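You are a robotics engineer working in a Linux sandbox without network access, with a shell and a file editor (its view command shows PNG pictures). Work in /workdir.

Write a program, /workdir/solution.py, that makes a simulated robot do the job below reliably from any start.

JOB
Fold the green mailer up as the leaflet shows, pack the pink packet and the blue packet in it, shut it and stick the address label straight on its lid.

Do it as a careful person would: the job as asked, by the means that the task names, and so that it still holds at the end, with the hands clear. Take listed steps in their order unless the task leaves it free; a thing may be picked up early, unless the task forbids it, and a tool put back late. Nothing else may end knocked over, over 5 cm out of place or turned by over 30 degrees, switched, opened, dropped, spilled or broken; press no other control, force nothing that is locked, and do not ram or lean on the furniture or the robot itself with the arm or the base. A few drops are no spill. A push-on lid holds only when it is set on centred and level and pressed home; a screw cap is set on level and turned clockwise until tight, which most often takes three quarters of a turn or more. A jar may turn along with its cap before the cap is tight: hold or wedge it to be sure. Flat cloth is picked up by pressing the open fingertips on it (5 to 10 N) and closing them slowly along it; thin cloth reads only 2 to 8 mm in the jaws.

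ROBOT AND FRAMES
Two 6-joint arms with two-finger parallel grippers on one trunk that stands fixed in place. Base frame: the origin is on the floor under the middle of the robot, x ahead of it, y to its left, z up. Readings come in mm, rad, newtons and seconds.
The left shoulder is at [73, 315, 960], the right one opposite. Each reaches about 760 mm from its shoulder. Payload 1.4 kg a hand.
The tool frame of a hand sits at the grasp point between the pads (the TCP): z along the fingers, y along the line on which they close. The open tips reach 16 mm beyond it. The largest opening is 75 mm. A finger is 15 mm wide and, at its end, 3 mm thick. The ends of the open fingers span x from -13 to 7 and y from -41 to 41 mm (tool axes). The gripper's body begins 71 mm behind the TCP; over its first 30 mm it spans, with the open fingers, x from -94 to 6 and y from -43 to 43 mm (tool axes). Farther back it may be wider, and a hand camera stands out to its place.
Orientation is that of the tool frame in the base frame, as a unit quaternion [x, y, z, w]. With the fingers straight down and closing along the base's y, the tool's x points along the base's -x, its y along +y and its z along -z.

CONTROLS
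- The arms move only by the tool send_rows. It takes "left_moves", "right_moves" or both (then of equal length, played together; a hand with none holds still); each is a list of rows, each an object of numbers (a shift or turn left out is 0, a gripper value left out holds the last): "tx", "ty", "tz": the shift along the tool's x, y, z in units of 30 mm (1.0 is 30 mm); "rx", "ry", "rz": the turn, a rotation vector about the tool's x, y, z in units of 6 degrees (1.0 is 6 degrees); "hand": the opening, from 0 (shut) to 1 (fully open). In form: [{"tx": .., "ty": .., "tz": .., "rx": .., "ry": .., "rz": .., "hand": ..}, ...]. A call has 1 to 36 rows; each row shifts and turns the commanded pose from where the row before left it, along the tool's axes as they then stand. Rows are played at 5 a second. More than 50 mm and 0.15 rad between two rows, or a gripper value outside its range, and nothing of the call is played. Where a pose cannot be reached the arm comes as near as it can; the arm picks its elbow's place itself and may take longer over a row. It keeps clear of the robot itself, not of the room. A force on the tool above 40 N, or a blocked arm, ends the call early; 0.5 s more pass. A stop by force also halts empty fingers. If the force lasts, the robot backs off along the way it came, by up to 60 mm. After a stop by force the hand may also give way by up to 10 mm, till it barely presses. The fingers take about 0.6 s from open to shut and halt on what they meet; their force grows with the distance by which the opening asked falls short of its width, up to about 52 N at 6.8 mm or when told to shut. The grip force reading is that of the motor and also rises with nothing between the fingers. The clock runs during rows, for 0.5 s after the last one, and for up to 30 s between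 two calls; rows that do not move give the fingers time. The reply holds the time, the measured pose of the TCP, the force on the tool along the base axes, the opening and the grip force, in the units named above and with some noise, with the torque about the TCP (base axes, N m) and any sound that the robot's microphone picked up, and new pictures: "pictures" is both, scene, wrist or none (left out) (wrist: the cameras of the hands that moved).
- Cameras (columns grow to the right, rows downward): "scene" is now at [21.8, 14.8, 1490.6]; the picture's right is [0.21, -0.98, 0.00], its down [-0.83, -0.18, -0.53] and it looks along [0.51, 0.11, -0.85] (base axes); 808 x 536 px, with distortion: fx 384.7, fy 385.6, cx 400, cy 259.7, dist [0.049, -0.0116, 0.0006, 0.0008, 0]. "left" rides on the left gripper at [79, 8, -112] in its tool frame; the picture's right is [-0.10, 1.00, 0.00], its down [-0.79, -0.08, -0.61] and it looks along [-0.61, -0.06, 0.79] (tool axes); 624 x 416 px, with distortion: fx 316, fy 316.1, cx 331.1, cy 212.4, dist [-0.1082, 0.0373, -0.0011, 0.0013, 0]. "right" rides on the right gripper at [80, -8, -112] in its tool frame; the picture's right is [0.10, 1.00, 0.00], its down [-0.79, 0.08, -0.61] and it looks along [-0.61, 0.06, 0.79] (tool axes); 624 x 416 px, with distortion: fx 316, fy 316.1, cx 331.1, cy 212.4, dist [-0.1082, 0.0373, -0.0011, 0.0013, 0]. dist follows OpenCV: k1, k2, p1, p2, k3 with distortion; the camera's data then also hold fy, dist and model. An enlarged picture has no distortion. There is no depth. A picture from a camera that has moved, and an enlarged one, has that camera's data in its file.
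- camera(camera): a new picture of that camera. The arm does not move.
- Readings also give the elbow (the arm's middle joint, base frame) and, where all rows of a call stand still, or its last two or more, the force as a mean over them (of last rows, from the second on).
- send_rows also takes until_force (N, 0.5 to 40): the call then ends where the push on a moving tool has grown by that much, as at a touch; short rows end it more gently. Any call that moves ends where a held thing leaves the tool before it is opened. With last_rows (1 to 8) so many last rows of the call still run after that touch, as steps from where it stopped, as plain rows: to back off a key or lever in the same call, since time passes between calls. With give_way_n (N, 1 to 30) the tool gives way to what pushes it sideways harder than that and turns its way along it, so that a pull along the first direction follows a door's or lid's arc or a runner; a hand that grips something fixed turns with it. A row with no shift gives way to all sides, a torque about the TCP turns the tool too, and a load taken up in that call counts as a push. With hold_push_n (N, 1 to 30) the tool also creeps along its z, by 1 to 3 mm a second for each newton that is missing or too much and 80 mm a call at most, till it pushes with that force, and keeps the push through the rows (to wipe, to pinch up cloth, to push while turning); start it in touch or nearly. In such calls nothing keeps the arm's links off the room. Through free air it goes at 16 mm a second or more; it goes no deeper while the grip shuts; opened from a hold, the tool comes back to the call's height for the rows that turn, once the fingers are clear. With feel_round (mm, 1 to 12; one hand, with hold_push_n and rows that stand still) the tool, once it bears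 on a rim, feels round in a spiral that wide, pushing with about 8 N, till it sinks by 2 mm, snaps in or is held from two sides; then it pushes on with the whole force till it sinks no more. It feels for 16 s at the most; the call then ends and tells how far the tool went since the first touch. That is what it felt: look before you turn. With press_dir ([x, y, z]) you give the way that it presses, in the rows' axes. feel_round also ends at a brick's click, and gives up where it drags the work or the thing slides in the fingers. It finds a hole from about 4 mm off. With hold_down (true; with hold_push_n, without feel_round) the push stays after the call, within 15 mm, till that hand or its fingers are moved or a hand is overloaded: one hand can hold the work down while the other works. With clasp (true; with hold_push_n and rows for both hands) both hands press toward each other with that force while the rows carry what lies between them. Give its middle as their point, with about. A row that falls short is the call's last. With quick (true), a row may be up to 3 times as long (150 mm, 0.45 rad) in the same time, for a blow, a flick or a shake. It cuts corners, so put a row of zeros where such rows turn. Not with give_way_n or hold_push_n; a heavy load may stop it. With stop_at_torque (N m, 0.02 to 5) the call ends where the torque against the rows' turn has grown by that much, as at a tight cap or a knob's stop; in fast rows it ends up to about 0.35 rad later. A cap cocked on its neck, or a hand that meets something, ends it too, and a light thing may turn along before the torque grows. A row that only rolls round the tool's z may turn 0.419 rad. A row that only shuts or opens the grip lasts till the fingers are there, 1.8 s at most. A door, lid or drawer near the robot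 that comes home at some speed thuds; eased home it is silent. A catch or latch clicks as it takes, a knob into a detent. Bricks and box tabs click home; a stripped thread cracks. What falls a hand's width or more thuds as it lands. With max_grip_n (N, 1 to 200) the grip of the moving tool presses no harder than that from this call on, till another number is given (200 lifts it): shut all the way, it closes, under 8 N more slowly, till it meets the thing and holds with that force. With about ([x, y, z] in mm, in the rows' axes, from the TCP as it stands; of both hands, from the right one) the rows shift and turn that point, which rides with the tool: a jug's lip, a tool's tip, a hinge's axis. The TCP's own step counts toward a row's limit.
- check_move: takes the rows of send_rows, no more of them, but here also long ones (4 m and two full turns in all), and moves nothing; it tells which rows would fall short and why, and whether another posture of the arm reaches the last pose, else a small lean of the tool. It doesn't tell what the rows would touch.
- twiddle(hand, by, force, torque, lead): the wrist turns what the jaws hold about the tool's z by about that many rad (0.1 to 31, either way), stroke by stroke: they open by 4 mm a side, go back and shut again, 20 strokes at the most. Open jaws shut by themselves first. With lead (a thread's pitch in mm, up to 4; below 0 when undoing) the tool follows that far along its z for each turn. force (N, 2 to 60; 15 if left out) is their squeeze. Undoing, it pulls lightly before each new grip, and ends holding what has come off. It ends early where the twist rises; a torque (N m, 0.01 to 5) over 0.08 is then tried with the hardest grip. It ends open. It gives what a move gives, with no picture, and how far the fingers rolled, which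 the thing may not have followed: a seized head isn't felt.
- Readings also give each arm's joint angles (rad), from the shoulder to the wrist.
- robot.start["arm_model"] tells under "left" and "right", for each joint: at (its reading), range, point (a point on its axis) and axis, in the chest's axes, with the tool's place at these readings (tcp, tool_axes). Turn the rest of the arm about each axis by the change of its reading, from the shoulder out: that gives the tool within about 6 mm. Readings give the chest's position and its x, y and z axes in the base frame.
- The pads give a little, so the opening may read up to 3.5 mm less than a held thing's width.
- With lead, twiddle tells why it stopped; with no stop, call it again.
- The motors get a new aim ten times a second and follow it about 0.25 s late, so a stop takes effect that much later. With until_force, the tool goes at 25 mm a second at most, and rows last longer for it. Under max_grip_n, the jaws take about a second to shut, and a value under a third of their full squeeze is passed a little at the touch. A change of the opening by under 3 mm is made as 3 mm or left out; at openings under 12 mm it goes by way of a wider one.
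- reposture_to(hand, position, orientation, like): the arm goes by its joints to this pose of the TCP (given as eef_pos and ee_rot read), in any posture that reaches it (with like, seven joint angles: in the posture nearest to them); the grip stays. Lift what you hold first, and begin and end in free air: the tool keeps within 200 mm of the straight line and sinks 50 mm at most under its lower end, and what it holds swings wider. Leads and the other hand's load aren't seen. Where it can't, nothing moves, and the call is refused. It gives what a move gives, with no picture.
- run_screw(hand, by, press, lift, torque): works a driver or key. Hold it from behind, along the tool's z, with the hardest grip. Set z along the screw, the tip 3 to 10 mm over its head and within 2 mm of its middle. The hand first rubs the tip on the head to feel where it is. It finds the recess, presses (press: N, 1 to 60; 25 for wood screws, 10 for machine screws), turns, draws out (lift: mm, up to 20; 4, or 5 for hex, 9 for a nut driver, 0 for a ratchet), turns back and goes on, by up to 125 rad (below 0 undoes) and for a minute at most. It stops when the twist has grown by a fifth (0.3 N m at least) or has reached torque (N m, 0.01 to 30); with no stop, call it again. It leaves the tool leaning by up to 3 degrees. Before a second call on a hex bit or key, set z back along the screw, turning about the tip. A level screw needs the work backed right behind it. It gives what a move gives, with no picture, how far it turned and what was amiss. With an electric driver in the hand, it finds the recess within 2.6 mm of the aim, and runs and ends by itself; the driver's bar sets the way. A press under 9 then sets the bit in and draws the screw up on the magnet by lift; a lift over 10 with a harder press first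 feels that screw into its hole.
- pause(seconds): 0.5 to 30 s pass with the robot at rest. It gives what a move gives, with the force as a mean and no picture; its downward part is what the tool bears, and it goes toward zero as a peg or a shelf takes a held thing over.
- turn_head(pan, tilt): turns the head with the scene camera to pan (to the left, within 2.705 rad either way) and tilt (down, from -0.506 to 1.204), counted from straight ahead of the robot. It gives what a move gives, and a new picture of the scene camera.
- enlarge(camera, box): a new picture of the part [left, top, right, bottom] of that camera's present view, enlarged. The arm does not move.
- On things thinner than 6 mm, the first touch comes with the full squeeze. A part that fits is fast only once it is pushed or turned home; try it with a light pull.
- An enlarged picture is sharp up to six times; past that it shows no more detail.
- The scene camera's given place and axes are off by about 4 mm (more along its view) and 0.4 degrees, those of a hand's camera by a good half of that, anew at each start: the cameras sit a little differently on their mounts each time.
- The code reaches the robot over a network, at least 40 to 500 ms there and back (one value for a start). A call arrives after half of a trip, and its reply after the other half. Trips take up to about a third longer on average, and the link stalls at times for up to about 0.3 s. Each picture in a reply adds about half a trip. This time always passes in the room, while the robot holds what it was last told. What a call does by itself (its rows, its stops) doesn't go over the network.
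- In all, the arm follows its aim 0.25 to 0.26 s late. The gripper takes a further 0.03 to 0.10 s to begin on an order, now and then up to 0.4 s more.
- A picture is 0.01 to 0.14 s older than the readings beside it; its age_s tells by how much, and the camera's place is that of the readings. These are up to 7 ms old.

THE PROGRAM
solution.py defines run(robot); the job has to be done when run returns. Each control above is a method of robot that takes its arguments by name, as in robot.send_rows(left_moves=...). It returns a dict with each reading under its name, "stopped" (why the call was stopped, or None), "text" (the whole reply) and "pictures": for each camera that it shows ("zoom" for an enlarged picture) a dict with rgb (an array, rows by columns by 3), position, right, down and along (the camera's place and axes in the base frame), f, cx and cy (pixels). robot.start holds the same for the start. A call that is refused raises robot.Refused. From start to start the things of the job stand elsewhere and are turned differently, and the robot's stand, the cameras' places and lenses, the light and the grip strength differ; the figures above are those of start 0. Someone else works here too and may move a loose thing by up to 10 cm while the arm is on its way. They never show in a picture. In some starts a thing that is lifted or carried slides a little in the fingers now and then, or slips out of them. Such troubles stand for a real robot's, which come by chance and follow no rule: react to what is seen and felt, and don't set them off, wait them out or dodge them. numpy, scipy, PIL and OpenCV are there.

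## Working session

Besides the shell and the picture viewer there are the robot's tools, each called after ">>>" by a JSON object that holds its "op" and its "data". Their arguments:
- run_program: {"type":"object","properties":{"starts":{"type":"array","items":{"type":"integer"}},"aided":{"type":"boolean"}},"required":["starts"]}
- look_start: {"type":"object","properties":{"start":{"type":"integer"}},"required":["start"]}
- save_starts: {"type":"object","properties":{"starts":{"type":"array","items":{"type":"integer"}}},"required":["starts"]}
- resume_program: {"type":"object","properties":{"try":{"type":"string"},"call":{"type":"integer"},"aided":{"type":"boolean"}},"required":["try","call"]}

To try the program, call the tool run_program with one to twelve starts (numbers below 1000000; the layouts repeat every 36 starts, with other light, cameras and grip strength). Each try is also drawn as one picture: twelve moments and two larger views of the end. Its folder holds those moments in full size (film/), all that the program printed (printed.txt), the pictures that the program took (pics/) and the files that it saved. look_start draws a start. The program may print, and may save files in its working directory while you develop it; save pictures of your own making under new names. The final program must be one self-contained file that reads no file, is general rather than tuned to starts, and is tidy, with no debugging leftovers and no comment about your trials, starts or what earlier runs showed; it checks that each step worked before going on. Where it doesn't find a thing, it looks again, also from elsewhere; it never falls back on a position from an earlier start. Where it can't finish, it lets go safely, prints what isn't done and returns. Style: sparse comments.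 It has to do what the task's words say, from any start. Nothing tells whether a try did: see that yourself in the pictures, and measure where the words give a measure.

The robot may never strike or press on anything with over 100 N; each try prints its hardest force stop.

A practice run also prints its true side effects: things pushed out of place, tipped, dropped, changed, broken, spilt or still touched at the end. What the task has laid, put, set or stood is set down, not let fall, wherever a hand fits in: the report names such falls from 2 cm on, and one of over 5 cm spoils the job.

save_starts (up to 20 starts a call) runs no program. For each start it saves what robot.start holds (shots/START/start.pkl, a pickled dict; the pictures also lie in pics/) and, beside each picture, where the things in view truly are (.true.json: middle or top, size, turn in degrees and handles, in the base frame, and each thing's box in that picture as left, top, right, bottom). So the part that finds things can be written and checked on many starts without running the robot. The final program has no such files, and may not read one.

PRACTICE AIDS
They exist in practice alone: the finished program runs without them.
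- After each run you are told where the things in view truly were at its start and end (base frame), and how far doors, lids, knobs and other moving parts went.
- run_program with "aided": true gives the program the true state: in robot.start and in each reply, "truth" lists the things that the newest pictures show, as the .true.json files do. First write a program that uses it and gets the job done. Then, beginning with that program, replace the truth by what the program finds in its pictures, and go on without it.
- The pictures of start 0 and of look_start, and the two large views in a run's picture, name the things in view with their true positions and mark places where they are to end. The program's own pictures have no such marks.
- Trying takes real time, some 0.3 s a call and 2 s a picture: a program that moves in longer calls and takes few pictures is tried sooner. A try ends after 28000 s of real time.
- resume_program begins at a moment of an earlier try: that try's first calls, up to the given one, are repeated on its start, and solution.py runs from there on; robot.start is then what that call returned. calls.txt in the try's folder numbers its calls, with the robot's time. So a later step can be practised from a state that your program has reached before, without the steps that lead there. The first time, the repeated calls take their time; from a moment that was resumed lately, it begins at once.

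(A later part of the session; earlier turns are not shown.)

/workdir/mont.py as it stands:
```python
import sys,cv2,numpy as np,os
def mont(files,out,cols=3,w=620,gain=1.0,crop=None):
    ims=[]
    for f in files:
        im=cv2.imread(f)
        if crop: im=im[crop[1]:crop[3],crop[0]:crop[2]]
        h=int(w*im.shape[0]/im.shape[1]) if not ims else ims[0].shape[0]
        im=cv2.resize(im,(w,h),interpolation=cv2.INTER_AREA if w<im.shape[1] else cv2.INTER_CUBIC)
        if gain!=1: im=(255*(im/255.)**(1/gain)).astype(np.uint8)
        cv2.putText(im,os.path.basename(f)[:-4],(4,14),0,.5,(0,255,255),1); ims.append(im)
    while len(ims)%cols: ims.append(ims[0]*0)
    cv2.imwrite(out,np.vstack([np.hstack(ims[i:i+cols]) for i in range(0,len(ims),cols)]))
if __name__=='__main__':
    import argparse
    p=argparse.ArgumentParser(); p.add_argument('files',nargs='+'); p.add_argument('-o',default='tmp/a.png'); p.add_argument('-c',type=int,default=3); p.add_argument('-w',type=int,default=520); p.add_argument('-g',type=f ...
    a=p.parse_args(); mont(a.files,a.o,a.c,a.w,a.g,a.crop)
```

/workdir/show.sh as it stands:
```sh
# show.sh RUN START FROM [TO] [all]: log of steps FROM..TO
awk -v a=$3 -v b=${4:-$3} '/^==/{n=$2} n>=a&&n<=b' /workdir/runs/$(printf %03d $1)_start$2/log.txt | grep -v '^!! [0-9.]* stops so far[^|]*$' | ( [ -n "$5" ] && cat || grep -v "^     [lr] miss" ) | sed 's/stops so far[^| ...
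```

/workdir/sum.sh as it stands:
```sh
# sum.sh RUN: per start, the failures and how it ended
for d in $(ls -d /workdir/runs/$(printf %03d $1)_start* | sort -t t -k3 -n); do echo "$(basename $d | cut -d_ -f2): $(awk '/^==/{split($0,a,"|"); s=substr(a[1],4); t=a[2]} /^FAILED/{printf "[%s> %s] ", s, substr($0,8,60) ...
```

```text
truly, at the end (base frame, mm): green mailer middle [388.0, -27.0, 741.0], turned -92.0 degrees; pink packet middle [416.0, 342.0, 749.0], turned 177.0 degrees; green mailer inside top [392.0, -27.0, 743.0], turned -92.0 degrees; blue packet middle [561.0, 332.0, 749.0], turned 176.0 degrees; address label middle [440.0, -447.0, 815.0], turned -71.0 degrees; label feeder middle [475.0, -435.0, 777.0], turned -71.0 degrees; green mailer right inner wall middle [380.0, -216.0, 743.0], turned to 1.1 degrees (shut 90.0, open 0.0); teal swab middle [520.0, -553.0, 755.0], turned -4.0 degrees; green mailer right wall top middle [382.0, -182.0, 742.0], turned to 1.0 degrees (shut 90.0, open 0.0); green mailer right front ear middle [308.0, -131.0, 770.0], turned to -31.3 degrees (shut 90.0, open 0.0); teal swab middle [519.0, -578.0, 755.0], turned -4.0 degrees; green mailer left inner wall middle [396.0, 162.0, 742.0], turned to 0.1 degrees (shut 90.0, open 0.0); oil stained swab middle [517.0, -603.0, 755.0], turned -4.0 degrees; green mailer right outer wall middle [383.0, -147.0, 742.0], turned to 0.2 degrees (shut 90.0, open 0.0); teal swab middle [516.0, -628.0, 755.0], turned -4.0 degrees; green mailer right back ear middle [441.0, -123.0, 781.0], turned to 71.6 degrees (shut 90.0, open 0.0)
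truly, parts that move: green mailer right front ear turns from 90 (shut) to 0 (open) degrees: -0 at the start, -69.4 to -0 on the way, -31.3 at the end; green mailer right outer wall turns from 90 (shut) to 0 (open) degrees: -0 at the start, -0.6 to 1.3 on the way, 0.2 at the end; green mailer right wall top turns from 90 (shut) to 0 (open) degrees: 0 at the start, -0.1 to 1.3 on the way, 1 at the end; green mailer right inner wall turns from 90 (shut) to 0 (open) degrees: 0 at the start, 0 to 1.1 on the way, 1.1 at the end; green mailer front wall turns from 90 (shut) to 0 (open) degrees: 0 at the start, 0 to 158.3 on the way, 83.6 at the end; green mailer right back ear turns from 90 (shut) to 0 (open) degrees: 0 at the start, -32.2 to 122.9 on the way, 71.6 at the end; green mailer back wall turns from 90 (shut) to 0 (open) degrees: -0 at the start, -0 to 157.4 on the way, 53.9 at the end; green mailer left front ear turns from 90 (shut) to 0 (open) degrees: -0 at the start, -69.4 to 142 on the way, 83.5 at the end

start 30: the program ran to its end; ended at 1033 s after 444 calls; force stops 0; side effects: none; picture: runs/090_start30/film.png
truly, at the start (base frame, mm): green mailer middle [384.0, -34.0, 742.0], turned 133.0 degrees; pink packet middle [333.0, 243.0, 749.0], turned 161.0 degrees; green mailer inside top [381.0, -36.0, 743.0], turned 133.0 degrees; blue packet middle [494.0, 350.0, 749.0], turned -51.0 degrees; address label middle [523.0, -282.0, 815.0], turned -130.0 degrees; green mailer back wall middle [317.0, -95.0, 742.0], turned to -0.0 degrees (shut 90.0, open 0.0); green mailer right front ear middle [373.0, 109.0, 742.0], turned to -0.0 degrees (shut 90.0, open 0.0); green mailer lid middle [252.0, -156.0, 742.0], turned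 to -0.0 degrees (shut 90.0, open 0.0); green mailer left back ear middle [394.0, -176.0, 742.0], turned to -0.0 degrees (shut 90.0, open 0.0); green mailer right back ear middle [243.0, -13.0, 742.0], turned to -0.0 degrees (shut 90.0, open 0.0); green mailer right inner wall middle [255.0, 105.0, 742.0], turned to -0.0 degrees (shut 90.0, open 0.0); green mailer right wall top middle [278.0, 80.0, 742.0], turned to -0.0 degrees (shut 90.0, open 0.0); green mailer left lid wing middle [320.0, -230.0, 742.0], turned to -0.0 degrees (shut 90.0, open 0.0); green mailer right lid wing middle [184.0, -83.0, 742.0], turned to -0.0 degrees (shut 90.0, open 0.0); green mailer right outer wall middle [302.0, 54.0, 742.0], turned to -0.0 degrees (shut 90.0, open 0.0); green mailer left outer wall middle [466.0, -121.0, 742.0], turned to -0.0 degrees (shut 90.0, open 0.0)
truly, at the end (base frame, mm): green mailer middle [422.0, 84.0, 741.0], turned -103.0 degrees; pink packet middle [346.0, 347.0, 749.0], turned 175.0 degrees; green mailer inside top [426.0, 83.0, 743.0], turned -103.0 degrees; blue packet middle [494.0, 350.0, 749.0], turned -51.0 degrees; address label middle [523.0, -282.0, 815.0], turned -130.0 degrees; teal swab middle [421.0, -549.0, 755.0], turned -4.0 degrees; teal swab middle [419.0, -574.0, 755.0], turned -4.0 degrees; oil stained swab middle [418.0, -599.0, 755.0], turned -4.0 degrees; teal swab middle [416.0, -624.0, 755.0], turned -4.0 degrees; swab rest middle [416.0, -624.0, 747.0], turned -94.0 degrees; green mailer left inner wall middle [465.0, 268.0, 742.0], turned to 0.1 degrees (shut 90.0, open 0.0); green mailer left front ear middle [409.0, 177.0, 773.0], turned to 83.7 degrees (shut 90.0, open 0.0); teal swab middle [414.0, -649.0, 755.0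], turned -4.0 degrees; green mailer left wall top middle [457.0, 235.0, 742.0], turned to -0.1 degrees (shut 90.0, open 0.0); label feeder middle [551.0, -306.0, 777.0], turned -130.0 degrees; teal swab middle [412.0, -674.0, 755.0], turned -4.0 degrees
truly, parts that move: green mailer back wall turns from 90 (shut) to 0 (open) degrees: -0 at the start, -0 to 151.5 on the way, 82.4 at the end; green mailer right front ear turns from 90 (shut) to 0 (open) degrees: -0 at the start, -70.7 to 141.1 on the way, 84.8 at the end; green mailer lid turns from 90 (shut) to 0 (open) degrees: -0 at the start, -41 to 3.1 on the way, -24.4 at the end; green mailer left back ear turns from 90 (shut) to 0 (open) degrees: -0 at the start, -41.6 to 140.6 on the way, 81.7 at the end; green mailer right back ear turns from 90 (shut) to 0 (open) degrees: -0 at the start, -21.2 to 141.3 on the way, 83.2 at the end; green mailer right inner wall turns from 90 (shut) to 0 (open) degrees: -0 at the start, -0 to 123.7 on the way, 72.2 at the end; green mailer right wall top turns from 90 (shut) to 0 (open) degrees: -0 at the start, -0.1 to 71.1 on the way, 37.9 at the end; green mailer left lid wing turns from 90 (shut) to 0 (open) degrees: -0 at the start, -1 to 0.1 on the way, -0.8 at the end

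start 31: the program ran to its end; ended at 1608 s after 835 calls; force stops 0; side effects: none; picture: runs/090_start31/film.png
truly, at the start (base frame, mm): green mailer middle [408.0, 77.0, 741.0], turned -127.0 degrees; pink packet middle [470.0, 357.0, 749.0], turned 62.0 degrees; green mailer inside top [411.0, 75.0, 743.0], turned -127.0 degrees; blue packet middle [572.0, 190.0, 752.0], turned -88.0 degrees; address label middle [466.0, -357.0, 815.0], turned -72.0 degrees; green mailer right inner wall middle [295.0, -74.0, 741.0], turned to 0.0 degrees (shut 90.0, open 0.0); green mailer right wall top middle [315.0, -47.0, 741.0], turned to 0.0 degrees (shut 90.0, open 0.0); green mailer right outer wall middle [336.0, -19.0, 741.0], turned to 0.0 degrees (shut 90.0, open 0.0); green mailer right front ear middle [270.0, 42.0, 742.0], turned to -0.0 degrees (shut 90.0, open 0.0); green mailer right back ear middle [413.0, -65.0, 741.0], turned to 0.0 degrees (shut 90.0, open 0.0); green mailer left front ear middle [404.0, 220.0, 742.0], turned to -0.0 degrees (shut 90.0, open 0.0); green mailer front wall middle [336.0, 131.0, 742.0], turned to -0.0 degrees (shut 90.0, open 0.0); green mailer left outer wall middle [480.0, 173.0, 741.0], turned to -0.0 degrees (shut 90.0, open 0.0); green mailer left wall top middle [501.0, 201.0, 741.0], turned to 0.0 degrees (shut 90.0, open 0.0); green mailer back wall middle [481.0, 23.0, 741.0], turned to 0.0 degrees (shut 90.0, open 0.0); green mailer right lid wing middle [492.0, -111.0, 741.0], turned to 0.0 degrees (shut 90.0, open 0.0)
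truly, at the end (base frame, mm): green mailer middle [335.0, -216.0, 741.0], turned -86.0 degrees; pink packet middle [350.0, -263.0, 752.0], turned 6.0 degrees; blue packet middle [333.0, -194.0, 752.0], turned 3.0 degrees; address label middle [337.0, -232.0, 804.0], turned -87.0 degrees; green mailer right wall top middle [341.0, -301.0, 804.0], turned to 93.7 degrees (shut 90.0, open 0.0); green mailer right lid wing middle [341.0, -293.0, 779.0], turned to 89.0 degrees (shut 90.0, open 0.0); green mailer right outer wall middle [341.0, -304.0, 773.0], turned to 89.6 degrees (shut 90.0, open 0.0); green mailer right inner wall middle [340.0, -297.0, 773.0], turned to 85.7 degrees (shut 90.0, open 0.0); green mailer lid middle [336.0, -216.0, 802.0], turned to 91.5 degrees (shut 90.0, open 0.0); green mailer front wall middle [276.0, -220.0, 773.0], turned to 89.4 degrees (shut 90.0, open 0.0); green mailer tuck flap middle [279.0, -219.0, 772.0], turned to 88.1 degrees (shut 90.0, open 0.0); label feeder middle [501.0, -345.0, 777.0], turned -72.0 degrees; teal swab middle [468.0, -504.0, 755.0], turned -6.0 degrees; green mailer back wall middle [393.0, -212.0, 773.0], turned to 90.8 degrees (shut 90.0, open 0.0); teal swab middle [465.0, -529.0, 755.0], turned -6.0 degrees; oil stained swab middle [462.0, -554.0, 755.0], turned -6.0 degrees
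truly, parts that move: green mailer right inner wall turns from 90 (shut) to 0 (open) degrees: 0 at the start, 0 to 106.7 on the way, 85.7 at the end; green mailer right wall top turns from 90 (shut) to 0 (open) degrees: 0 at the start, -0.1 to 97.5 on the way, 93.7 at the end; green mailer right outer wall turns from 90 (shut) to 0 (open) degrees: 0 at the start, -0.4 to 90.4 on the way, 89.6 at the end; green mailer right front ear turns from 90 (shut) to 0 (open) degrees: -0 at the start, -72.3 to 146.5 on the way, 89.5 at the end; green mailer right back ear turns from 90 (shut) to 0 (open) degrees: 0 at the start, -49.5 to 142.5 on the way, 89.5 at the end; green mailer left front ear turns from 90 (shut) to 0 (open) degrees: -0 at the start, -72.3 to 141.9 on the way, 89.5 at the end; green mailer front wall turns from 90 (shut) to 0 (open) degrees: -0 at the start, -0 to 159.2 on the way, 89.4 at the end; green mailer left outer wall turns from 90 (shut) to 0 (open) degrees: -0 at the start, -0 to 90.4 on the way, 89.6 at the end

start 32: the program ran to its end; ended at 1742 s after 852 calls; force stops 0; side effects: none; picture: runs/090_start32/film.png
truly, at the start (base frame, mm): green mailer middle [431.0, -192.0, 742.0], turned 30.0 degrees; pink packet middle [280.0, 202.0, 749.0], turned -103.0 degrees; green mailer inside top [429.0, -189.0, 743.0], turned 30.0 degrees; blue packet middle [328.0, 321.0, 749.0], turned 37.0 degrees; address label middle [401.0, -422.0, 815.0], turned -69.0 degrees; green mailer tuck flap middle [298.0, 37.0, 741.0], turned to 0.0 degrees (shut 90.0, open 0.0); green mailer left outer wall middle [327.0, -252.0, 742.0], turned to -0.0 degrees (shut 90.0, open 0.0); green mailer left back ear middle [290.0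, -171.0, 742.0], turned to -0.0 degrees (shut 90.0, open 0.0); green mailer left wall top middle [297.0, -270.0, 742.0], turned to -0.0 degrees (shut 90.0, open 0.0); green mailer back wall middle [385.0, -114.0, 742.0], turned to -0.0 degrees (shut 90.0, open 0.0); green mailer left front ear middle [379.0, -325.0, 742.0], turned to -0.0 degrees (shut 90.0, open 0.0); green mailer lid middle [341.0, -37.0, 742.0], turned to -0.0 degrees (shut 90.0, open 0.0); green mailer front wall middle [476.0, -270.0, 742.0], turned to -0.0 degrees (shut 90.0, open 0.0); green mailer left inner wall middle [267.0, -287.0, 742.0], turned to -0.0 degrees (shut 90.0, open 0.0); green mailer left lid wing middle [254.0, -87.0, 742.0], turned to -0.0 degrees (shut 90.0, open 0.0); green mailer right lid wing middle [427.0, 14.0, 742.0], turned to -0.0 degrees (shut 90.0, open 0.0)
truly, at the end (base frame, mm): green mailer middle [359.0, -196.0, 741.0], turned -85.0 degrees; pink packet middle [370.0, -232.0, 752.0], turned 5.0 degrees; blue packet middle [363.0, -167.0, 752.0], turned 4.0 degrees; address label middle [362.0, -212.0, 804.0], turned -85.0 degrees; green mailer right wall top middle [367.0, -281.0, 805.0], turned to 89.2 degrees (shut 90.0, open 0.0); label feeder middle [436.0, -409.0, 777.0], turned -69.0 degrees; green mailer right outer wall middle [367.0, -285.0, 773.0], turned to 89.6 degrees (shut 90.0, open 0.0); green mailer right lid wing middle [367.0, -272.0, 779.0], turned to 93.8 degrees (shut 90.0, open 0.0); green mailer right inner wall middle [366.0, -278.0, 774.0], turned to 90.2 degrees (shut 90.0, open 0.0); green mailer lid middle [360.0, -196.0, 802.0], turned to 91.4 degrees (shut 90.0, open 0.0); green mailer front wall middle [300.0, -202.0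, 773.0], turned to 89.4 degrees (shut 90.0, open 0.0); green mailer tuck flap middle [303.0, -201.0, 772.0], turned to 88.2 degrees (shut 90.0, open 0.0); teal swab middle [418.0, -602.0, 755.0], turned -2.0 degrees; teal swab middle [417.0, -627.0, 755.0], turned -2.0 degrees; green mailer back wall middle [417.0, -191.0, 773.0], turned to 91.0 degrees (shut 90.0, open 0.0); oil stained swab middle [416.0, -652.0, 755.0], turned -2.0 degrees
truly, parts that move: green mailer tuck flap turns from 90 (shut) to 0 (open) degrees: 0 at the start, 0 to 115.2 on the way, 88.2 at the end; green mailer left outer wall turns from 90 (shut) to 0 (open) degrees: -0 at the start, -0 to 90.4 on the way, 89.6 at the end; green mailer left back ear turns from 90 (shut) to 0 (open) degrees: -0 at the start, -73.8 to 142.2 on the way, 89.5 at the end; green mailer left wall top turns from 90 (shut) to 0 (open) degrees: -0 at the start, -0.1 to 98.6 on the way, 90.2 at the end; green mailer back wall turns from 90 (shut) to 0 (open) degrees: -0 at the start, -0 to 161 on the way, 91 at the end; green mailer left front ear turns from 90 (shut) to 0 (open) degrees: -0 at the start, -69.1 to 146.3 on the way, 89.5 at the end; green mailer lid turns from 90 (shut) to 0 (open) degrees: -0 at the start, -54.8 to 91.4 on the way, 91.4 at the end; green mailer front wall turns from 90 (shut) to 0 (open) degrees: -0 at the start, -0 to 158.2 on the way, 89.4 at the end

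start 33: the program ran to its end; ended at 599 s after 252 calls; force stops 1, the hardest at 40 N; side effects: none; picture: runs/090_start33/film.png
truly, at the start (base frame, mm): green mailer middle [397.0, 99.0, 742.0], turned -124.0 degrees; pink packet middle [346.0, 318.0, 749.0], turned 11.0 degrees; green mailer inside top [400.0, 96.0, 743.0], turned -124.0 degrees; blue packet middle [521.0, 385.0, 749.0], turned -151.0 degrees; address label middle [403.0, -238.0, 815.0], turned -99.0 degrees; green mailer right wall top middle [310.0, -30.0, 742.0], turned to -0.0 degrees (shut 90.0, open 0.0); green mailer right inner wall middle [291.0, -58.0, 742.0], turned to -0.0 degrees (shut 90.0, open 0.0); green mailer right outer wall middle [330.0, -1.0, 742.0], turned to 0.0 degrees (shut 90.0, open 0.0); green mailer right front ear middle [261.0, 56.0, 742.0], turned to -0.0 degrees (shut 90.0, open 0.0); green mailer left front ear middle [386.0, 241.0, 742.0], turned to -0.0 degrees (shut 90.0, open 0.0); green mailer right back ear middle [409.0, -44.0, 742.0], turned to -0.0 degrees (shut 90.0, open 0.0); green mailer front wall middle [322.0, 149.0, 742.0], turned to -0.0 degrees (shut 90.0, open 0.0); green mailer left outer wall middle [464.0, 198.0, 742.0], turned to 0.0 degrees (shut 90.0, open 0.0); green mailer left wall top middle [484.0, 227.0, 742.0], turned to -0.0 degrees (shut 90.0, open 0.0); green mailer left inner wall middle [503.0, 255.0, 742.0], turned to -0.0 degrees (shut 90.0, open 0.0); green mailer back wall middle [472.0, 48.0, 742.0], turned to -0.0 degrees (shut 90.0, open 0.0)
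truly, at the end (base frame, mm): green mailer middle [402.0, 64.0, 742.0], turned -88.0 degrees; pink packet middle [342.0, 432.0, 749.0], turned -2.0 degrees; green mailer inside top [406.0, 64.0, 743.0], turned -88.0 degrees; blue packet middle [521.0, 385.0, 749.0], turned -151.0 degrees; address label middle [403.0, -238.0, 815.0], turned -99.0 degrees; teal swab middle [469.0, -462.0, 755.0], turned -2.0 degrees; teal swab middle [468.0, -487.0, 755.0], turned -2.0 degrees; oil stained swab middle [467.0, -512.0, 755.0], turned -2.0 degrees; label feeder middle [440.0, -244.0, 777.0], turned -99.0 degrees; teal swab middle [466.0, -537.0, 755.0], turned -2.0 degrees; teal swab middle [465.0, -562.0, 755.0], turned -2.0 degrees; swab rest middle [466.0, -537.0, 747.0], turned -92.0 degrees; green mailer left inner wall middle [395.0, 253.0, 742.0], turned to 0.1 degrees (shut 90.0, open 0.0); green mailer left front ear middle [329.0, 173.0, 770.0], turned to 0.0 degrees (shut 90.0, open 0.0); teal swab middle [464.0, -587.0, 755.0], turned -2.0 degrees; green mailer left wall top middle [396.0, 219.0, 742.0], turned to -0.0 degrees (shut 90.0, open 0.0)
truly, parts that move: green mailer right wall top turns from 90 (shut) to 0 (open) degrees: -0 at the start, -0.1 to -0 on the way, -0.1 at the end; green mailer right inner wall turns from 90 (shut) to 0 (open) degrees: -0 at the start, -0 to 0.1 on the way, 0.1 at the end; green mailer right outer wall turns from 90 (shut) to 0 (open) degrees: 0 at the start, 0 to 0.3 on the way, 0 at the end; green mailer right front ear turns from 90 (shut) to 0 (open) degrees: -0 at the start, -0 to -0 on the way, 0 at the end; green mailer left front ear turns from 90 (shut) to 0 (open) degrees: -0 at the start, -0 to -0 on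 the way, 0 at the end; green mailer right back ear turns from 90 (shut) to 0 (open) degrees: -0 at the start, -0 to -0 on the way, 0 at the end; green mailer front wall turns from 90 (shut) to 0 (open) degrees: -0 at the start, -0 to 118.9 on the way, 70 at the end; green mailer left outer wall turns from 90 (shut) to 0 (open) degrees: 0 at the start, 0 to 0.1 on the way, 0 at the end

start 34: the program ran to its end; ended at 1671 s after 828 calls; force stops 0; side effects: none; picture: runs/090_start34/film.png
truly, at the start (base frame, mm): green mailer middle [450.0, 72.0, 742.0], turned -129.0 degrees; pink packet middle [327.0, 400.0, 749.0], turned 59.0 degrees; green mailer inside top [453.0, 69.0, 743.0], turned -129.0 degrees; blue packet middle [487.0, 391.0, 749.0], turned 136.0 degrees; address label middle [394.0, -340.0, 815.0], turned -71.0 degrees; green mailer right inner wall middle [330.0, -74.0, 742.0], turned to -0.0 degrees (shut 90.0, open 0.0); green mailer right wall top middle [351.0, -48.0, 742.0], turned to -0.0 degrees (shut 90.0, open 0.0); green mailer right front ear middle [310.0, 43.0, 742.0], turned to -0.0 degrees (shut 90.0, open 0.0); green mailer right outer wall middle [374.0, -21.0, 742.0], turned to -0.0 degrees (shut 90.0, open 0.0); green mailer right back ear middle [448.0, -71.0, 742.0], turned to -0.0 degrees (shut 90.0, open 0.0); green mailer front wall middle [380.0, 129.0, 742.0], turned to -0.0 degrees (shut 90.0, open 0.0); green mailer left front ear middle [452.0, 214.0, 742.0], turned to -0.0 degrees (shut 90.0, open 0.0); green mailer back wall middle [520.0, 14.0, 742.0], turned to -0.0 degrees (shut 90.0, open 0.0); green mailer right lid wing middle [525.0, -120.0, 742.0], turned to -0.0 degrees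 (shut 90.0, open 0.0); green mailer left outer wall middle [526.0, 164.0, 742.0], turned to -0.0 degrees (shut 90.0, open 0.0); green mailer left wall top middle [548.0, 191.0, 742.0], turned to -0.0 degrees (shut 90.0, open 0.0)
truly, at the end (base frame, mm): green mailer middle [352.0, -35.0, 741.0], turned -77.0 degrees; pink packet middle [374.0, -73.0, 752.0], turned 9.0 degrees; green mailer inside top [356.0, -34.0, 743.0], turned -77.0 degrees; blue packet middle [356.0, -8.0, 752.0], turned -175.0 degrees; address label middle [354.0, -47.0, 804.0], turned -77.0 degrees; label feeder middle [429.0, -328.0, 777.0], turned -71.0 degrees; teal swab middle [512.0, -492.0, 755.0], turned 1.0 degrees; teal swab middle [512.0, -517.0, 755.0], turned 1.0 degrees; oil stained swab middle [512.0, -542.0, 755.0], turned 1.0 degrees; green mailer right wall top middle [371.0, -118.0, 804.0], turned to 93.4 degrees (shut 90.0, open 0.0); teal swab middle [513.0, -567.0, 755.0], turned 1.0 degrees; swab rest middle [513.0, -567.0, 747.0], turned -89.0 degrees; teal swab middle [513.0, -592.0, 755.0], turned 1.0 degrees; green mailer right outer wall middle [372.0, -122.0, 773.0], turned to 89.6 degrees (shut 90.0, open 0.0); green mailer right lid wing middle [370.0, -111.0, 779.0], turned to 89.0 degrees (shut 90.0, open 0.0); green mailer right inner wall middle [370.0, -115.0, 773.0], turned to 86.0 degrees (shut 90.0, open 0.0)
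truly, parts that move: green mailer right inner wall turns from 90 (shut) to 0 (open) degrees: -0 at the start, -0 to 107.8 on the way, 86 at the end; green mailer right wall top turns from 90 (shut) to 0 (open) degrees: -0 at the start, -0.1 to 98.4 on the way, 93.4 at the end; green mailer right front ear turns from 90 (shut) to 0 (open) degrees: -0 at the start, -71.6 to 145.9 on the way, 89.5 at the end; green mailer right outer wall turns from 90 (shut) to 0 (open) degrees: -0 at the start, -0 to 90.4 on the way, 89.6 at the end; green mailer right back ear turns from 90 (shut) to 0 (open) degrees: -0 at the start, -52.8 to 143.6 on the way, 89.5 at the end; green mailer front wall turns from 90 (shut) to 0 (open) degrees: -0 at the start, -0 to 159 on the way, 89.4 at the end; green mailer left front ear turns from 90 (shut) to 0 (open) degrees: -0 at the start, -71.6 to 142.5 on the way, 89.5 at the end; green mailer back wall turns from 90 (shut) to 0 (open) degrees: -0 at the start, -0 to 161.9 on the way, 91 at the end

start 35: the program ran to its end; ended at 1662 s after 896 calls; force stops 0; side effects: none; picture: runs/090_start35/film.png
truly, at the start (base frame, mm): green mailer middle [446.0, -103.0, 742.0], turned -125.0 degrees; pink packet middle [461.0, 283.0, 749.0], turned -135.0 degrees; green mailer inside top [450.0, -105.0, 743.0], turned -125.0 degrees; blue packet middle [608.0, 197.0, 749.0], turned -55.0 degrees; address label middle [456.0, -352.0, 815.0], turned -121.0 degrees; green mailer right front ear middle [310.0, -143.0, 742.0], turned to -0.0 degrees (shut 90.0, open 0.0); green mailer right outer wall middle [378.0, -201.0, 742.0], turned to 0.0 degrees (shut 90.0, open 0.0); green mailer right wall top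 middle [358.0, -230.0, 742.0], turned to -0.0 degrees (shut 90.0, open 0.0); green mailer right inner wall middle [338.0, -258.0, 742.0], turned to -0.0 degrees (shut 90.0, open 0.0); green mailer front wall middle [372.0, -51.0, 742.0], turned to -0.0 degrees (shut 90.0, open 0.0); green mailer right back ear middle [456.0, -245.0, 742.0], turned to -0.0 degrees (shut 90.0, open 0.0); green mailer back wall middle [521.0, -155.0, 742.0], turned to -0.0 degrees (shut 90.0, open 0.0); green mailer left front ear middle [437.0, 39.0, 742.0], turned to -0.0 degrees (shut 90.0, open 0.0); green mailer left outer wall middle [515.0, -4.0, 742.0], turned to 0.0 degrees (shut 90.0, open 0.0); label feeder middle [488.0, -371.0, 777.0], turned -121.0 degrees; green mailer right lid wing middle [537.0, -288.0, 742.0], turned to -0.0 degrees (shut 90.0, open 0.0)
truly, at the end (base frame, mm): green mailer middle [378.0, -5.0, 741.0], turned -83.0 degrees; pink packet middle [383.0, -52.0, 752.0], turned -174.0 degrees; green mailer inside top [382.0, -5.0, 743.0], turned -83.0 degrees; blue packet middle [371.0, 19.0, 752.0], turned 5.0 degrees; address label middle [456.0, -352.0, 815.0], turned -121.0 degrees; label feeder middle [488.0, -371.0, 777.0], turned -121.0 degrees; teal swab middle [493.0, -557.0, 755.0], turned -7.0 degrees; teal swab middle [490.0, -582.0, 755.0], turned -7.0 degrees; oil stained swab middle [487.0, -607.0, 755.0], turned -7.0 degrees; teal swab middle [484.0, -632.0, 755.0], turned -7.0 degrees; green mailer right lid wing middle [391.0, -78.0, 836.0], turned to 97.6 degrees (shut 90.0, open 0.0); swab rest middle [484.0, -632.0, 747.0], turned -97.0 degrees; green mailer left lid wing middle [374.0, 66.0, 836.0], turned to 103.1 degrees (shut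 90.0, open 0.0); green mailer right wall top middle [389.0, -90.0, 804.0], turned to 93.8 degrees (shut 90.0, open 0.0); teal swab middle [481.0, -657.0, 755.0], turned -7.0 degrees; green mailer left wall top middle [368.0, 79.0, 804.0], turned to 90.6 degrees (shut 90.0, open 0.0)
truly, parts that move: green mailer right front ear turns from 90 (shut) to 0 (open) degrees: -0 at the start, -72.2 to 145.7 on the way, 89.5 at the end; green mailer right outer wall turns from 90 (shut) to 0 (open) degrees: 0 at the start, -0.3 to 90.4 on the way, 89.6 at the end; green mailer right wall top turns from 90 (shut) to 0 (open) degrees: -0 at the start, -0 to 94.9 on the way, 93.8 at the end; green mailer right inner wall turns from 90 (shut) to 0 (open) degrees: -0 at the start, -0 to 109.7 on the way, 85.5 at the end; green mailer front wall turns from 90 (shut) to 0 (open) degrees: -0 at the start, -0 to 159.1 on the way, 90.1 at the end; green mailer right back ear turns from 90 (shut) to 0 (open) degrees: -0 at the start, -41.5 to 144.6 on the way, 89.5 at the end; green mailer back wall turns from 90 (shut) to 0 (open) degrees: -0 at the start, -0 to 160.1 on the way, 90.7 at the end; green mailer left front ear turns from 90 (shut) to 0 (open) degrees: -0 at the start, -72.2 to 141.8 on the way, 89.5 at the end
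```

```bash
cd /workdir; sh sum.sh 90
```

```text
start24: [20 tuck the lid in > the card does not follow the hand] [21 tuck the lid in > the card does not follow the hand] [22 tuck the lid in > the card does not follow the hand] [23 tuck the lid in > the card does not follow the hand] [24 tuck the lid in > the card does not follow the hand] GAVE UP five tries to tuck the lid in ha @24 tuck the lid in  call 829 t 1528.0 real 3508 cpu 78
start25: [21 tuck the lid in > the card does not follow the hand] [22 fold the right wing in > there is no room to flatten a wing] [23 fold the right wing in > there is no room to flatten a wing] [24 fold the right wing in > there is no room to flatten a wing] [25 fold the right wing in > there is no room to flatten a wing] GAVE UP five tries to fold the right win @25 fold the right wing in  call 664 t 1298.3 real 3021 cpu 79
start26: [13 lock the left side > the left arm was stopped on its way] [14 lock the left side > the left arm was stopped on its way] [15 lock the left side > the left arm was stopped on its way] [16 lock the left side > the left arm was stopped on its way] [25 tuck the lid in > the card does not follow the hand] [26 tuck the lid in > the card does not follow the hand] [27 tuck the lid in > the card does not follow the hand] [28 tuck the lid in > the card does not follow the hand] [29 tuck the lid in > the card does not follow the hand] GAVE UP five tries to tuck the lid in ha @29 tuck the lid in  call 838 t 1598.7 real 3484 cpu 108
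start27: [10 lock the right side > the tabs of a side wall did not click] [11 lock the right side > a side wall does not close] [12 lock the right side > there is no room to roll a side wall] [13 lock the right side > there is no room to roll a side wall] [14 lock the right side > there is no room to roll a side wall] GAVE UP five tries to lock the right sid @14 lock the right side  call 509 t 1211.9 real 2668 cpu 85
start28: [14 pack the pink packet > the pink packet was moved] [22 tuck the lid in > the card does not follow the hand] DONE t 1644.7 real 3599 cpu 109 @26 rub the label down  call 800 t 1604.1 real 3511 cpu 108
start29: [1 lay the blank out > the pink packet was moved] [9 raise the back wall > there is no room to raise the back wall] [10 raise the back wall > there is no room to raise the back wall] [11 raise the back wall > there is no room to raise the back wall] [12 raise the back wall > there is no room to raise the back wall] GAVE UP five tries to raise the back wal @12 raise the back wall  call 355 t 717.4 real 1724 cpu 78
start30: [10 lock the right side > the tabs of a side wall did not click] [11 lock the right side > there is no room to roll a side wall] [12 lock the right side > there is no room to roll a side wall] [13 lock the right side > there is no room to roll a side wall] [14 lock the right side > there is no room to roll a side wall] GAVE UP five tries to lock the right sid @14 lock the right side  call 441 t 993.7 real 2211 cpu 95
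start31: [20 tuck the lid in > the card does not follow the hand] [21 tuck the lid in > the card does not follow the hand] DONE t 1605.0 real 3663 cpu 79 @26 rub the label down  call 824 t 1561.5 real 3571 cpu 78
start32: [21 tuck the lid in > the card does not follow the hand] DONE t 1738.3 real 3884 cpu 101 @25 rub the label down  call 842 t 1696.5 real 3825 cpu 101
start33: [5 raise the back wall > the right hand did not get hold of the card] [6 raise the back wall > the right hand did not get hold of the card] [7 raise the back wall > the right hand did not get hold of the card] [8 raise the back wall > the right hand did not get hold of the card] [9 raise the back wall > the right hand did not get hold of the card] GAVE UP five tries to raise the back wal @9 raise the back wall  call 240 t 560.5 real 1030 cpu 66
start34: [20 tuck the lid in > the card does not follow the hand] [21 tuck the lid in > the card does not follow the hand] [22 tuck the lid in > the card does not follow the hand] DONE t 1667.3 real 3828 cpu 92 @26 rub the label down  call 819 t 1632.5 real 3773 cpu 92
start35: [20 tuck the lid in > the card does not follow the hand] [23 tuck the lid in > the card does not follow the hand] [24 tuck the lid in > the card does not follow the hand] [25 crease the tuck flap > there is no room to crease a flap of the lid] [26 crease the tuck flap > there is no room to crease a flap of the lid] [27 crease the tuck flap > there is no room to crease a flap of the lid] [28 crease the tuck flap > there is no room to crease a flap of the lid] GAVE UP five tries to crease the tuck fl @28 crease the tuck flap  call 893 t 1635.4 real 3788 cpu 137
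```

```bash
cd /workdir && for p in 24:20 25:21 28:22 31:20; do W=150 sh show.sh 90 ${p%:*} ${p#*:} ${p#*:} all; done
```

```text
== 20 tuck the lid in | call 658 t 1293.1 real 3018 cpu 71
  plan shut the lid [18, 20, -26, 53, 20, 91] {}
  glance s129 265 28 [449, 5, 740] -74 true [452, 1, 741] -75 Lw=103 Rw=93 lid=14
  glance s130 244 31 [449, 5, 740] -74 true [452, 1, 741] -75 Lw=103 Rw=93 lid=14
     r miss [-0.9 -0.2 -0.4] F [0. 0. 0.] extra [-0.1  0. ] read [ 1.4  1.4 -0.6]
     r miss [ 0.8 -1.2  0.5] F [0.3 0.2 0. ] extra [ 0.1 -0.3] read [ 0.3  2.9 -0.7]
     r miss [ 0.4 -2.4  0.1] F [0.6 0.5 0. ] extra [ 0.4 -0.7] read [-0.4 -1.3  0.8]
     r miss [1.8 0.8 0.2] F [0.8 0.5 0. ] extra [ 1.  -0.6] read [-0.6  3.4 -1.2]
     r miss [3.4 4.2 1. ] F [ 1.4  0.3 -0. ] extra [ 1.  -0.2] read [ 1.7  0.2 -0. ]
     r miss [ 0.8 -0.9  1.7] F [ 1.4  0.3 -0. ] extra [ 1.  -0.3] read [ 2.5 -1.9  1.1]
* s131 tuck [447, 0, 741] -73 Lw=103 Rw=93 lid=45 open [0.0, 49.8]
     r miss [-5.4  4.4  1.6] F [ 1.5  3.4 -0. ] extra [-0.7] read [0.7 4.9 0.7]
     r miss [-3.6  4.9  1.8] F [ 1.5  3.4 -0. ] extra [-1.2] read [ 1.9 -0.5 -2. ]
     r miss [-1.6  4.4  2.6] F [ 2.2  3.5 -0. ] extra [-1.4] read [2.1 3.9 0.8]
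     r miss [-0.1  5.5  2.4] F [ 3.   3.6 -0. ] extra [-1.4] read [1.2 4.3 1.5]
     r miss [1.4 4.8 3.3] F [ 3.4  3.6 -0. ] extra [-1.2] read [3.1 3.3 0.2]
     r miss [2.  4.3 4. ] F [ 3.4  3.6 -0. ] extra [-0.8] read [3.  3.8 0.3]
* s132 tuck [446, 0, 741] -73 Rw=93 lid=63 tuck=115 open [0.0, 49.8]
* s133 free [447, 0, 742] -73 tilt 1 Lw=103 Rw=93 lid=56 tuck=100 open [0.0, 72.3]
     r miss [22.3  6.7  2.4] F [ 3.9 -0.8 -0. ] extra [ 3.2 -0.9] read [12.4 -2.5  1.4]
     r miss [22.5  6.6  3.2] F [ 3.9 -0.8 -0. ] extra [ 6.  -1.9] read [13.3 -4.9  0.8]
     r miss [22.2  5.8  1.9] F [ 3.9 -0.8 -0. ] extra [ 6.  -3.1] read [14.3 -3.4  0.8]
FAILED the card does not follow the hand
* s134 failed [447, 0, 742] -73 Lw=103 Rw=93 lid=55 tuck=100 open [0.0, 71.7]
  look s135 198 36 [427, -7, 740] -79 true [430, -11, 741] -79 Lw=103 Rw=93(80) lid=31 tuck=68(102)
== 21 tuck the lid in | call 622 t 1242.5 real 2903 cpu 71
  plan shut the lid [17, 20, -26, 61, 10, 47] {}
  glance s126 282 13 [408, -191, 740] -73 true [407, -190, 741] -73 Lw=103 Rw=94 lid=13
  glance s127 263 8 [405, -192, 740] -72 true [404, -191, 741] -72 Lw=103 Rw=94 lid=13
     r miss [1.6 0.5 0.7] F [0. 0. 0.] extra [ 0.3 -0.1] read [ 1.3 -0.   0.1]
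     r miss [-0.5 -0.9 -1. ] F [ 0.3  0.3 -0. ] extra [ 0.3 -0.2] read [ 1.1  2.7 -1.1]
     r miss [ 1.  -1.  -1.9] F [0.6 0.6 0. ] extra [ 0.7 -0.5] read [1.3 2.2 0.2]
     r miss [ 0.7  0.3 -2.9] F [0.9 0.5 0. ] extra [ 1.  -0.5] read [ 1.6  1.7 -0.4]
     r miss [-1.1  0.3 -3.3] F [ 1.5  0.3 -0. ] extra [ 0.5 -0.5] read [ 3.1 -0.3  0.9]
* s128 tuck [397, -194, 741] -72 Lw=103 Rw=94 lid=47 tuck=94 open [0.0, 50.4]
     r miss [-9.3  7.5 -1.8] F [ 1.5  3.5 -0. ] extra [-1.3] read [-0.5  4.9 -0.8]
     r miss [-3.4  6.4 -1.9] F [ 1.5  3.5 -0. ] extra [-1.8] read [2.  1.9 2.3]
     r miss [-3.2  6.4 -2. ] F [2.2 3.6 0. ] extra [-2.3] read [2.7 3.6 1.8]
     r miss [-2.8  6.1 -0.5] F [ 3.   3.7 -0. ] extra [-2.8] read [3.1 2.7 1. ]
     r miss [-3.5  6.5 -1.6] F [3.4 3.7 0. ] extra [-3.5] read [ 1.8  3.7 -0.2]
     r miss [-0.7  3.1 -1.9] F [3.5 3.7 0. ] extra [-3.6] read [3.6 5.2 0.6]
* s129 tuck [399, -193, 742] -71 Lw=103 Rw=94 lid=67 tuck=115 open [0.0, 48.7]
* s130 free [399, -193, 742] -71 Lw=103 Rw=94 lid=64 tuck=106 open [0.0, 71.4]
     r miss [20.4 11.  -1.8] F [ 3.9 -0.8  0. ] extra [2.5 0.6] read [10.5 -3.1 -1.5]
     r miss [19.2 10.2 -2.4] F [ 3.9 -0.8  0. ] extra [4.9 1.1] read [13.6 -3.3 -1.3]
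     r miss [14.8  6.5 -2.1] F [ 3.9 -0.8  0. ] extra [6.  0.7] read [16.8 -3.1 -0.4]
FAILED the card does not follow the hand
* s131 failed [399, -193, 746] -71 tilt 4 Lw=103 Rw=94 lid=63 tuck=109 open [0.0, 71.4]
  look s132 316 11 [380, -205, 740] -78 true [380, -205, 741] -78 Lw=103 Rw=94(69) lid=34 tuck=68
== 22 tuck the lid in | call 700 t 1431.0 real 3139 cpu 102
  plan shut the lid [17, 12, -20, 65, 10, 37] {}
  glance s143 257 8 [382, -193, 740] -80 true [377, -191, 741] -80 Lw=103 Rw=94 lid=13
  glance s144 233 7 [380, -194, 740] -81 true [374, -191, 741] -81 Lw=103 Rw=94 lid=12
     r miss [ 1.4 -0.6  0.6] F [0. 0. 0.] extra [ 0.4 -0.3] read [1.4 1.  0.3]
     r miss [ 0.3 -2.   1.8] F [ 0.3  0.3 -0. ] extra [ 0.8 -0.8] read [ 1.9  2.3 -0.8]
     r miss [-0.5 -1.3  3.1] F [0.6 0.6 0. ] extra [ 0.7 -0.9] read [1.2 2.9 0.8]
     r miss [0.9 2.5 4.6] F [ 0.9  0.5 -0. ] extra [ 1.  -0.7] read [1.4 2.1 0.5]
     r miss [-0.7  2.6  4.5] F [1.5 0.3 0. ] extra [ 0.8 -0.4] read [ 2.4  0.5 -1.2]
     r miss [-1.7  0.3  5.3] F [1.5 0.3 0. ] extra [ 0.  -0.4] read [ 3.4 -1.3 -0.7]
* s145 tuck [366, -193, 741] -79 Lw=103 Rw=94 lid=46 tuck=97 open [0.0, 49.7]
     r miss [-8.3  7.6  5.3] F [1.5 3.5 0. ] extra [-1.4] read [1.  5.1 0.2]
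     r miss [-4.3  7.7  5.5] F [1.5 3.5 0. ] extra [-2.] read [-0.6  3.4 -0.6]
     r miss [-3.7  7.7  5.2] F [1.5 3.5 0. ] extra [-2.6] read [ 0.6  4.5 -0.1]
     r miss [-1.6  7.9  5.8] F [ 2.2  3.6 -0. ] extra [-2.9] read [ 1.9  5.1 -0.2]
     r miss [-0.6  8.   5.6] F [ 3.   3.8 -0. ] extra [-3.1] read [3.  5.6 0.5]
     r miss [4.7 3.  5.3] F [3.5 3.7 0. ] extra [-1.9] read [6.  6.6 0.9]
     r miss [4.2 1.7 5.7] F [3.5 3.7 0. ] extra [-1.] read [6.6 7.2 0.4]
     r miss [3.6 1.4 6.1] F [3.5 3.7 0. ] extra [-0.1] read [ 7.3  6.1 -0.3]
     r miss [ 3.  -0.1  6.1] F [3.5 3.7 0. ] extra [0.6] read [7.9 6.  0.6]
!! 1473.0 stopped in row 1 (right hand): the held thing left the tool
!! 1474.2 stopped in row 1 (right hand): the held thing left the tool
     r miss [-1.4  1.4  5.2] F [3.5 3.7 0. ] extra [0.3] read [3.4 5.6 1.8]
* s146 tuck [372, -192, 741] -79 Rw=94 lid=71 tuck=115 open [0.0, 49.9]
* s147 free [369, -192, 747] -79 tilt 6 Lw=103 Rw=94 lid=69 tuck=103 open [0.0, 72.2]
     r miss [16.3 10.   3.3] F [ 3.9 -0.8  0. ] extra [2.5 0.1] read [11.4 -2.   1.5]
     r miss [11.4  5.9  3.4] F [ 3.9 -0.8  0. ] extra [ 4.6 -0.3] read [11.2 -0.4 -0.8]
     r miss [10.1  5.5  3.4] F [ 3.9 -0.8  0. ] extra [ 6.  -0.6] read [14.1 -1.6  0.3]
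     r miss [12.6 11.2  2.9] F [ 4.  -0.4  0. ] extra [6.  0.2] read [17.6 -2.   0.2]
     r miss [12.5 11.3  2.3] F [ 4.  -0.4  0. ] extra [6. 1.] read [17.9 -1.3 -0.4]
     r miss [10.9  9.5  3.2] F [ 4.  -0.4  0. ] extra [6.  1.5] read [18.6 -0.5 -0.1]
     r miss [11.6 10.5  3. ] F [ 4.  -0.1  0. ] extra [6.  1.8] read [19.5  0.5  0.4]
     r miss [11.   9.8  3. ] F [ 4.  -0.1  0. ] extra [6. 2.] read [21.6  0.2  0.5]
     r miss [11.  10.   3.3] F [ 4.  -0.1  0. ] extra [6.  2.3] read [19.4  0.6 -0.2]
     r miss [11.5 10.5  2.6] F [ 4.  -0.1  0. ] extra [6.  2.6] read [19.5  1.1 -0.9]
     r miss [10.9 10.2  2.7] F [ 4.  -0.1  0. ] extra [6.  2.9] read [20.7  2.1  1.1]
     r miss [10.8 10.7  4.2] F [ 4.  -0.1  0. ] extra [6.  3.5] read [20.2  1.5 -1.2]
FAILED the card does not follow the hand
* s148 failed [369, -192, 744] -79 tilt 2 Lw=103 Rw=94 front=85 lid=73 tuck=106 open [0.0, 71.8]
  look s149 290 16 [367, -199, 740] -80 true [363, -196, 741] -80 Lw=103 Rw=94(111) lid=65 tuck=103(77)
== 20 tuck the lid in | call 661 t 1284.9 real 3004 cpu 67
  plan shut the lid [22, 19, -26, 56, 15, 99] {}
  glance s131 228 15 [384, -192, 740] -79 true [387, -185, 741] -79 Lw=103 Ri=86(90) Rt=94(90) Rw=88(107) lid=13
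  glance s132 220 11 [381, -193, 740] -78 true [384, -186, 741] -78 Lw=103 Ri=86(90) Rt=94(90) Rw=88(107) lid=13
     r miss [ 0.9 -0.3 -1.3] F [0. 0. 0.] extra [ 0.2 -0.2] read [ 1.  -0.3  0.3]
     r miss [-0.2 -0.  -0.8] F [0.3 0.3 0. ] extra [ 0.2 -0.2] read [-0.3  2.4  0.2]
     r miss [-1.2 -2.2 -1. ] F [0.6 0.6 0. ] extra [-0.  -0.4] read [1.3 1.9 0.7]
     r miss [ 0.9  1.6 -0.4] F [0.9 0.5 0. ] extra [ 0.3 -0.3] read [1.2 2.5 0.4]
     r miss [-0.8 -0.5 -0. ] F [ 1.5  0.3 -0. ] extra [-0.1 -0.3] read [ 2.6  0.3 -0.3]
* s133 tuck [380, -187, 741] -77 Lw=103 Ri=86 Rt=94 lid=48 open [0.0, 49.6]
     r miss [-9.3  5.1 -0.2] F [ 1.5  3.5 -0. ] extra [-1.4] read [ 1.7  5.  -0.4]
     r miss [-2.4  3.4  0.1] F [ 1.5  3.5 -0. ] extra [-1.7] read [0.3 4.4 0.1]
     r miss [-2.2  3.9 -0.2] F [ 2.2  3.6 -0. ] extra [-2.1] read [ 2.6  5.  -0.1]
     r miss [-2.5  4.4  0.3] F [ 3.   3.7 -0. ] extra [-2.5] read [ 2.8  1.5 -0.2]
     r miss [-2.5  4.2 -0.6] F [ 3.4  3.6 -0. ] extra [-3.1] read [2.4 3.  0.1]
     r miss [-1.1  4.2 -1.4] F [ 3.4  3.6 -0. ] extra [-3.3] read [2.6 3.4 0. ]
* s134 tuck [380, -186, 741] -77 Ri=86 Rt=94 lid=66 tuck=115 open [0.0, 49.9]
* s135 free [380, -186, 741] -77 Lw=103 Ri=86 Rt=94 lid=63 tuck=107 open [0.0, 71.3]
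     r miss [19.8 13.7 -0.6] F [ 3.9 -0.8  0. ] extra [2.1 1.4] read [13.2 -3.2  0.5]
     r miss [19.1 12.7 -0. ] F [ 3.9 -0.8  0. ] extra [4.2 2.5] read [16.5 -2.8  2. ]
     r miss [13.6  9.7  0.4] F [ 3.9 -0.8  0. ] extra [5.7 3.4] read [15.4 -1.5 -1.1]
FAILED the card does not follow the hand
* s136 failed [380, -186, 744] -77 tilt 2 Lw=103 Ri=86 Rt=94 lid=59 tuck=107 open [0.0, 71.6]
  look s137 253 13 [356, -205, 740] -84 true [361, -198, 741] -84 Lw=103 Ri=86(90) Rt=94(90) Rw=88(105) lid=34 tuck=67
```

```bash
cd /workdir && python3 mont.py runs/090_start24/s13[234]*.jpg runs/090_start25/s129*.jpg runs/090_start25/s13[01]*.jpg runs/090_start28/s14[678]*.jpg runs/090_start31/s13[456]*.jpg -c 3 -w 560
```

```text
(no output)
```

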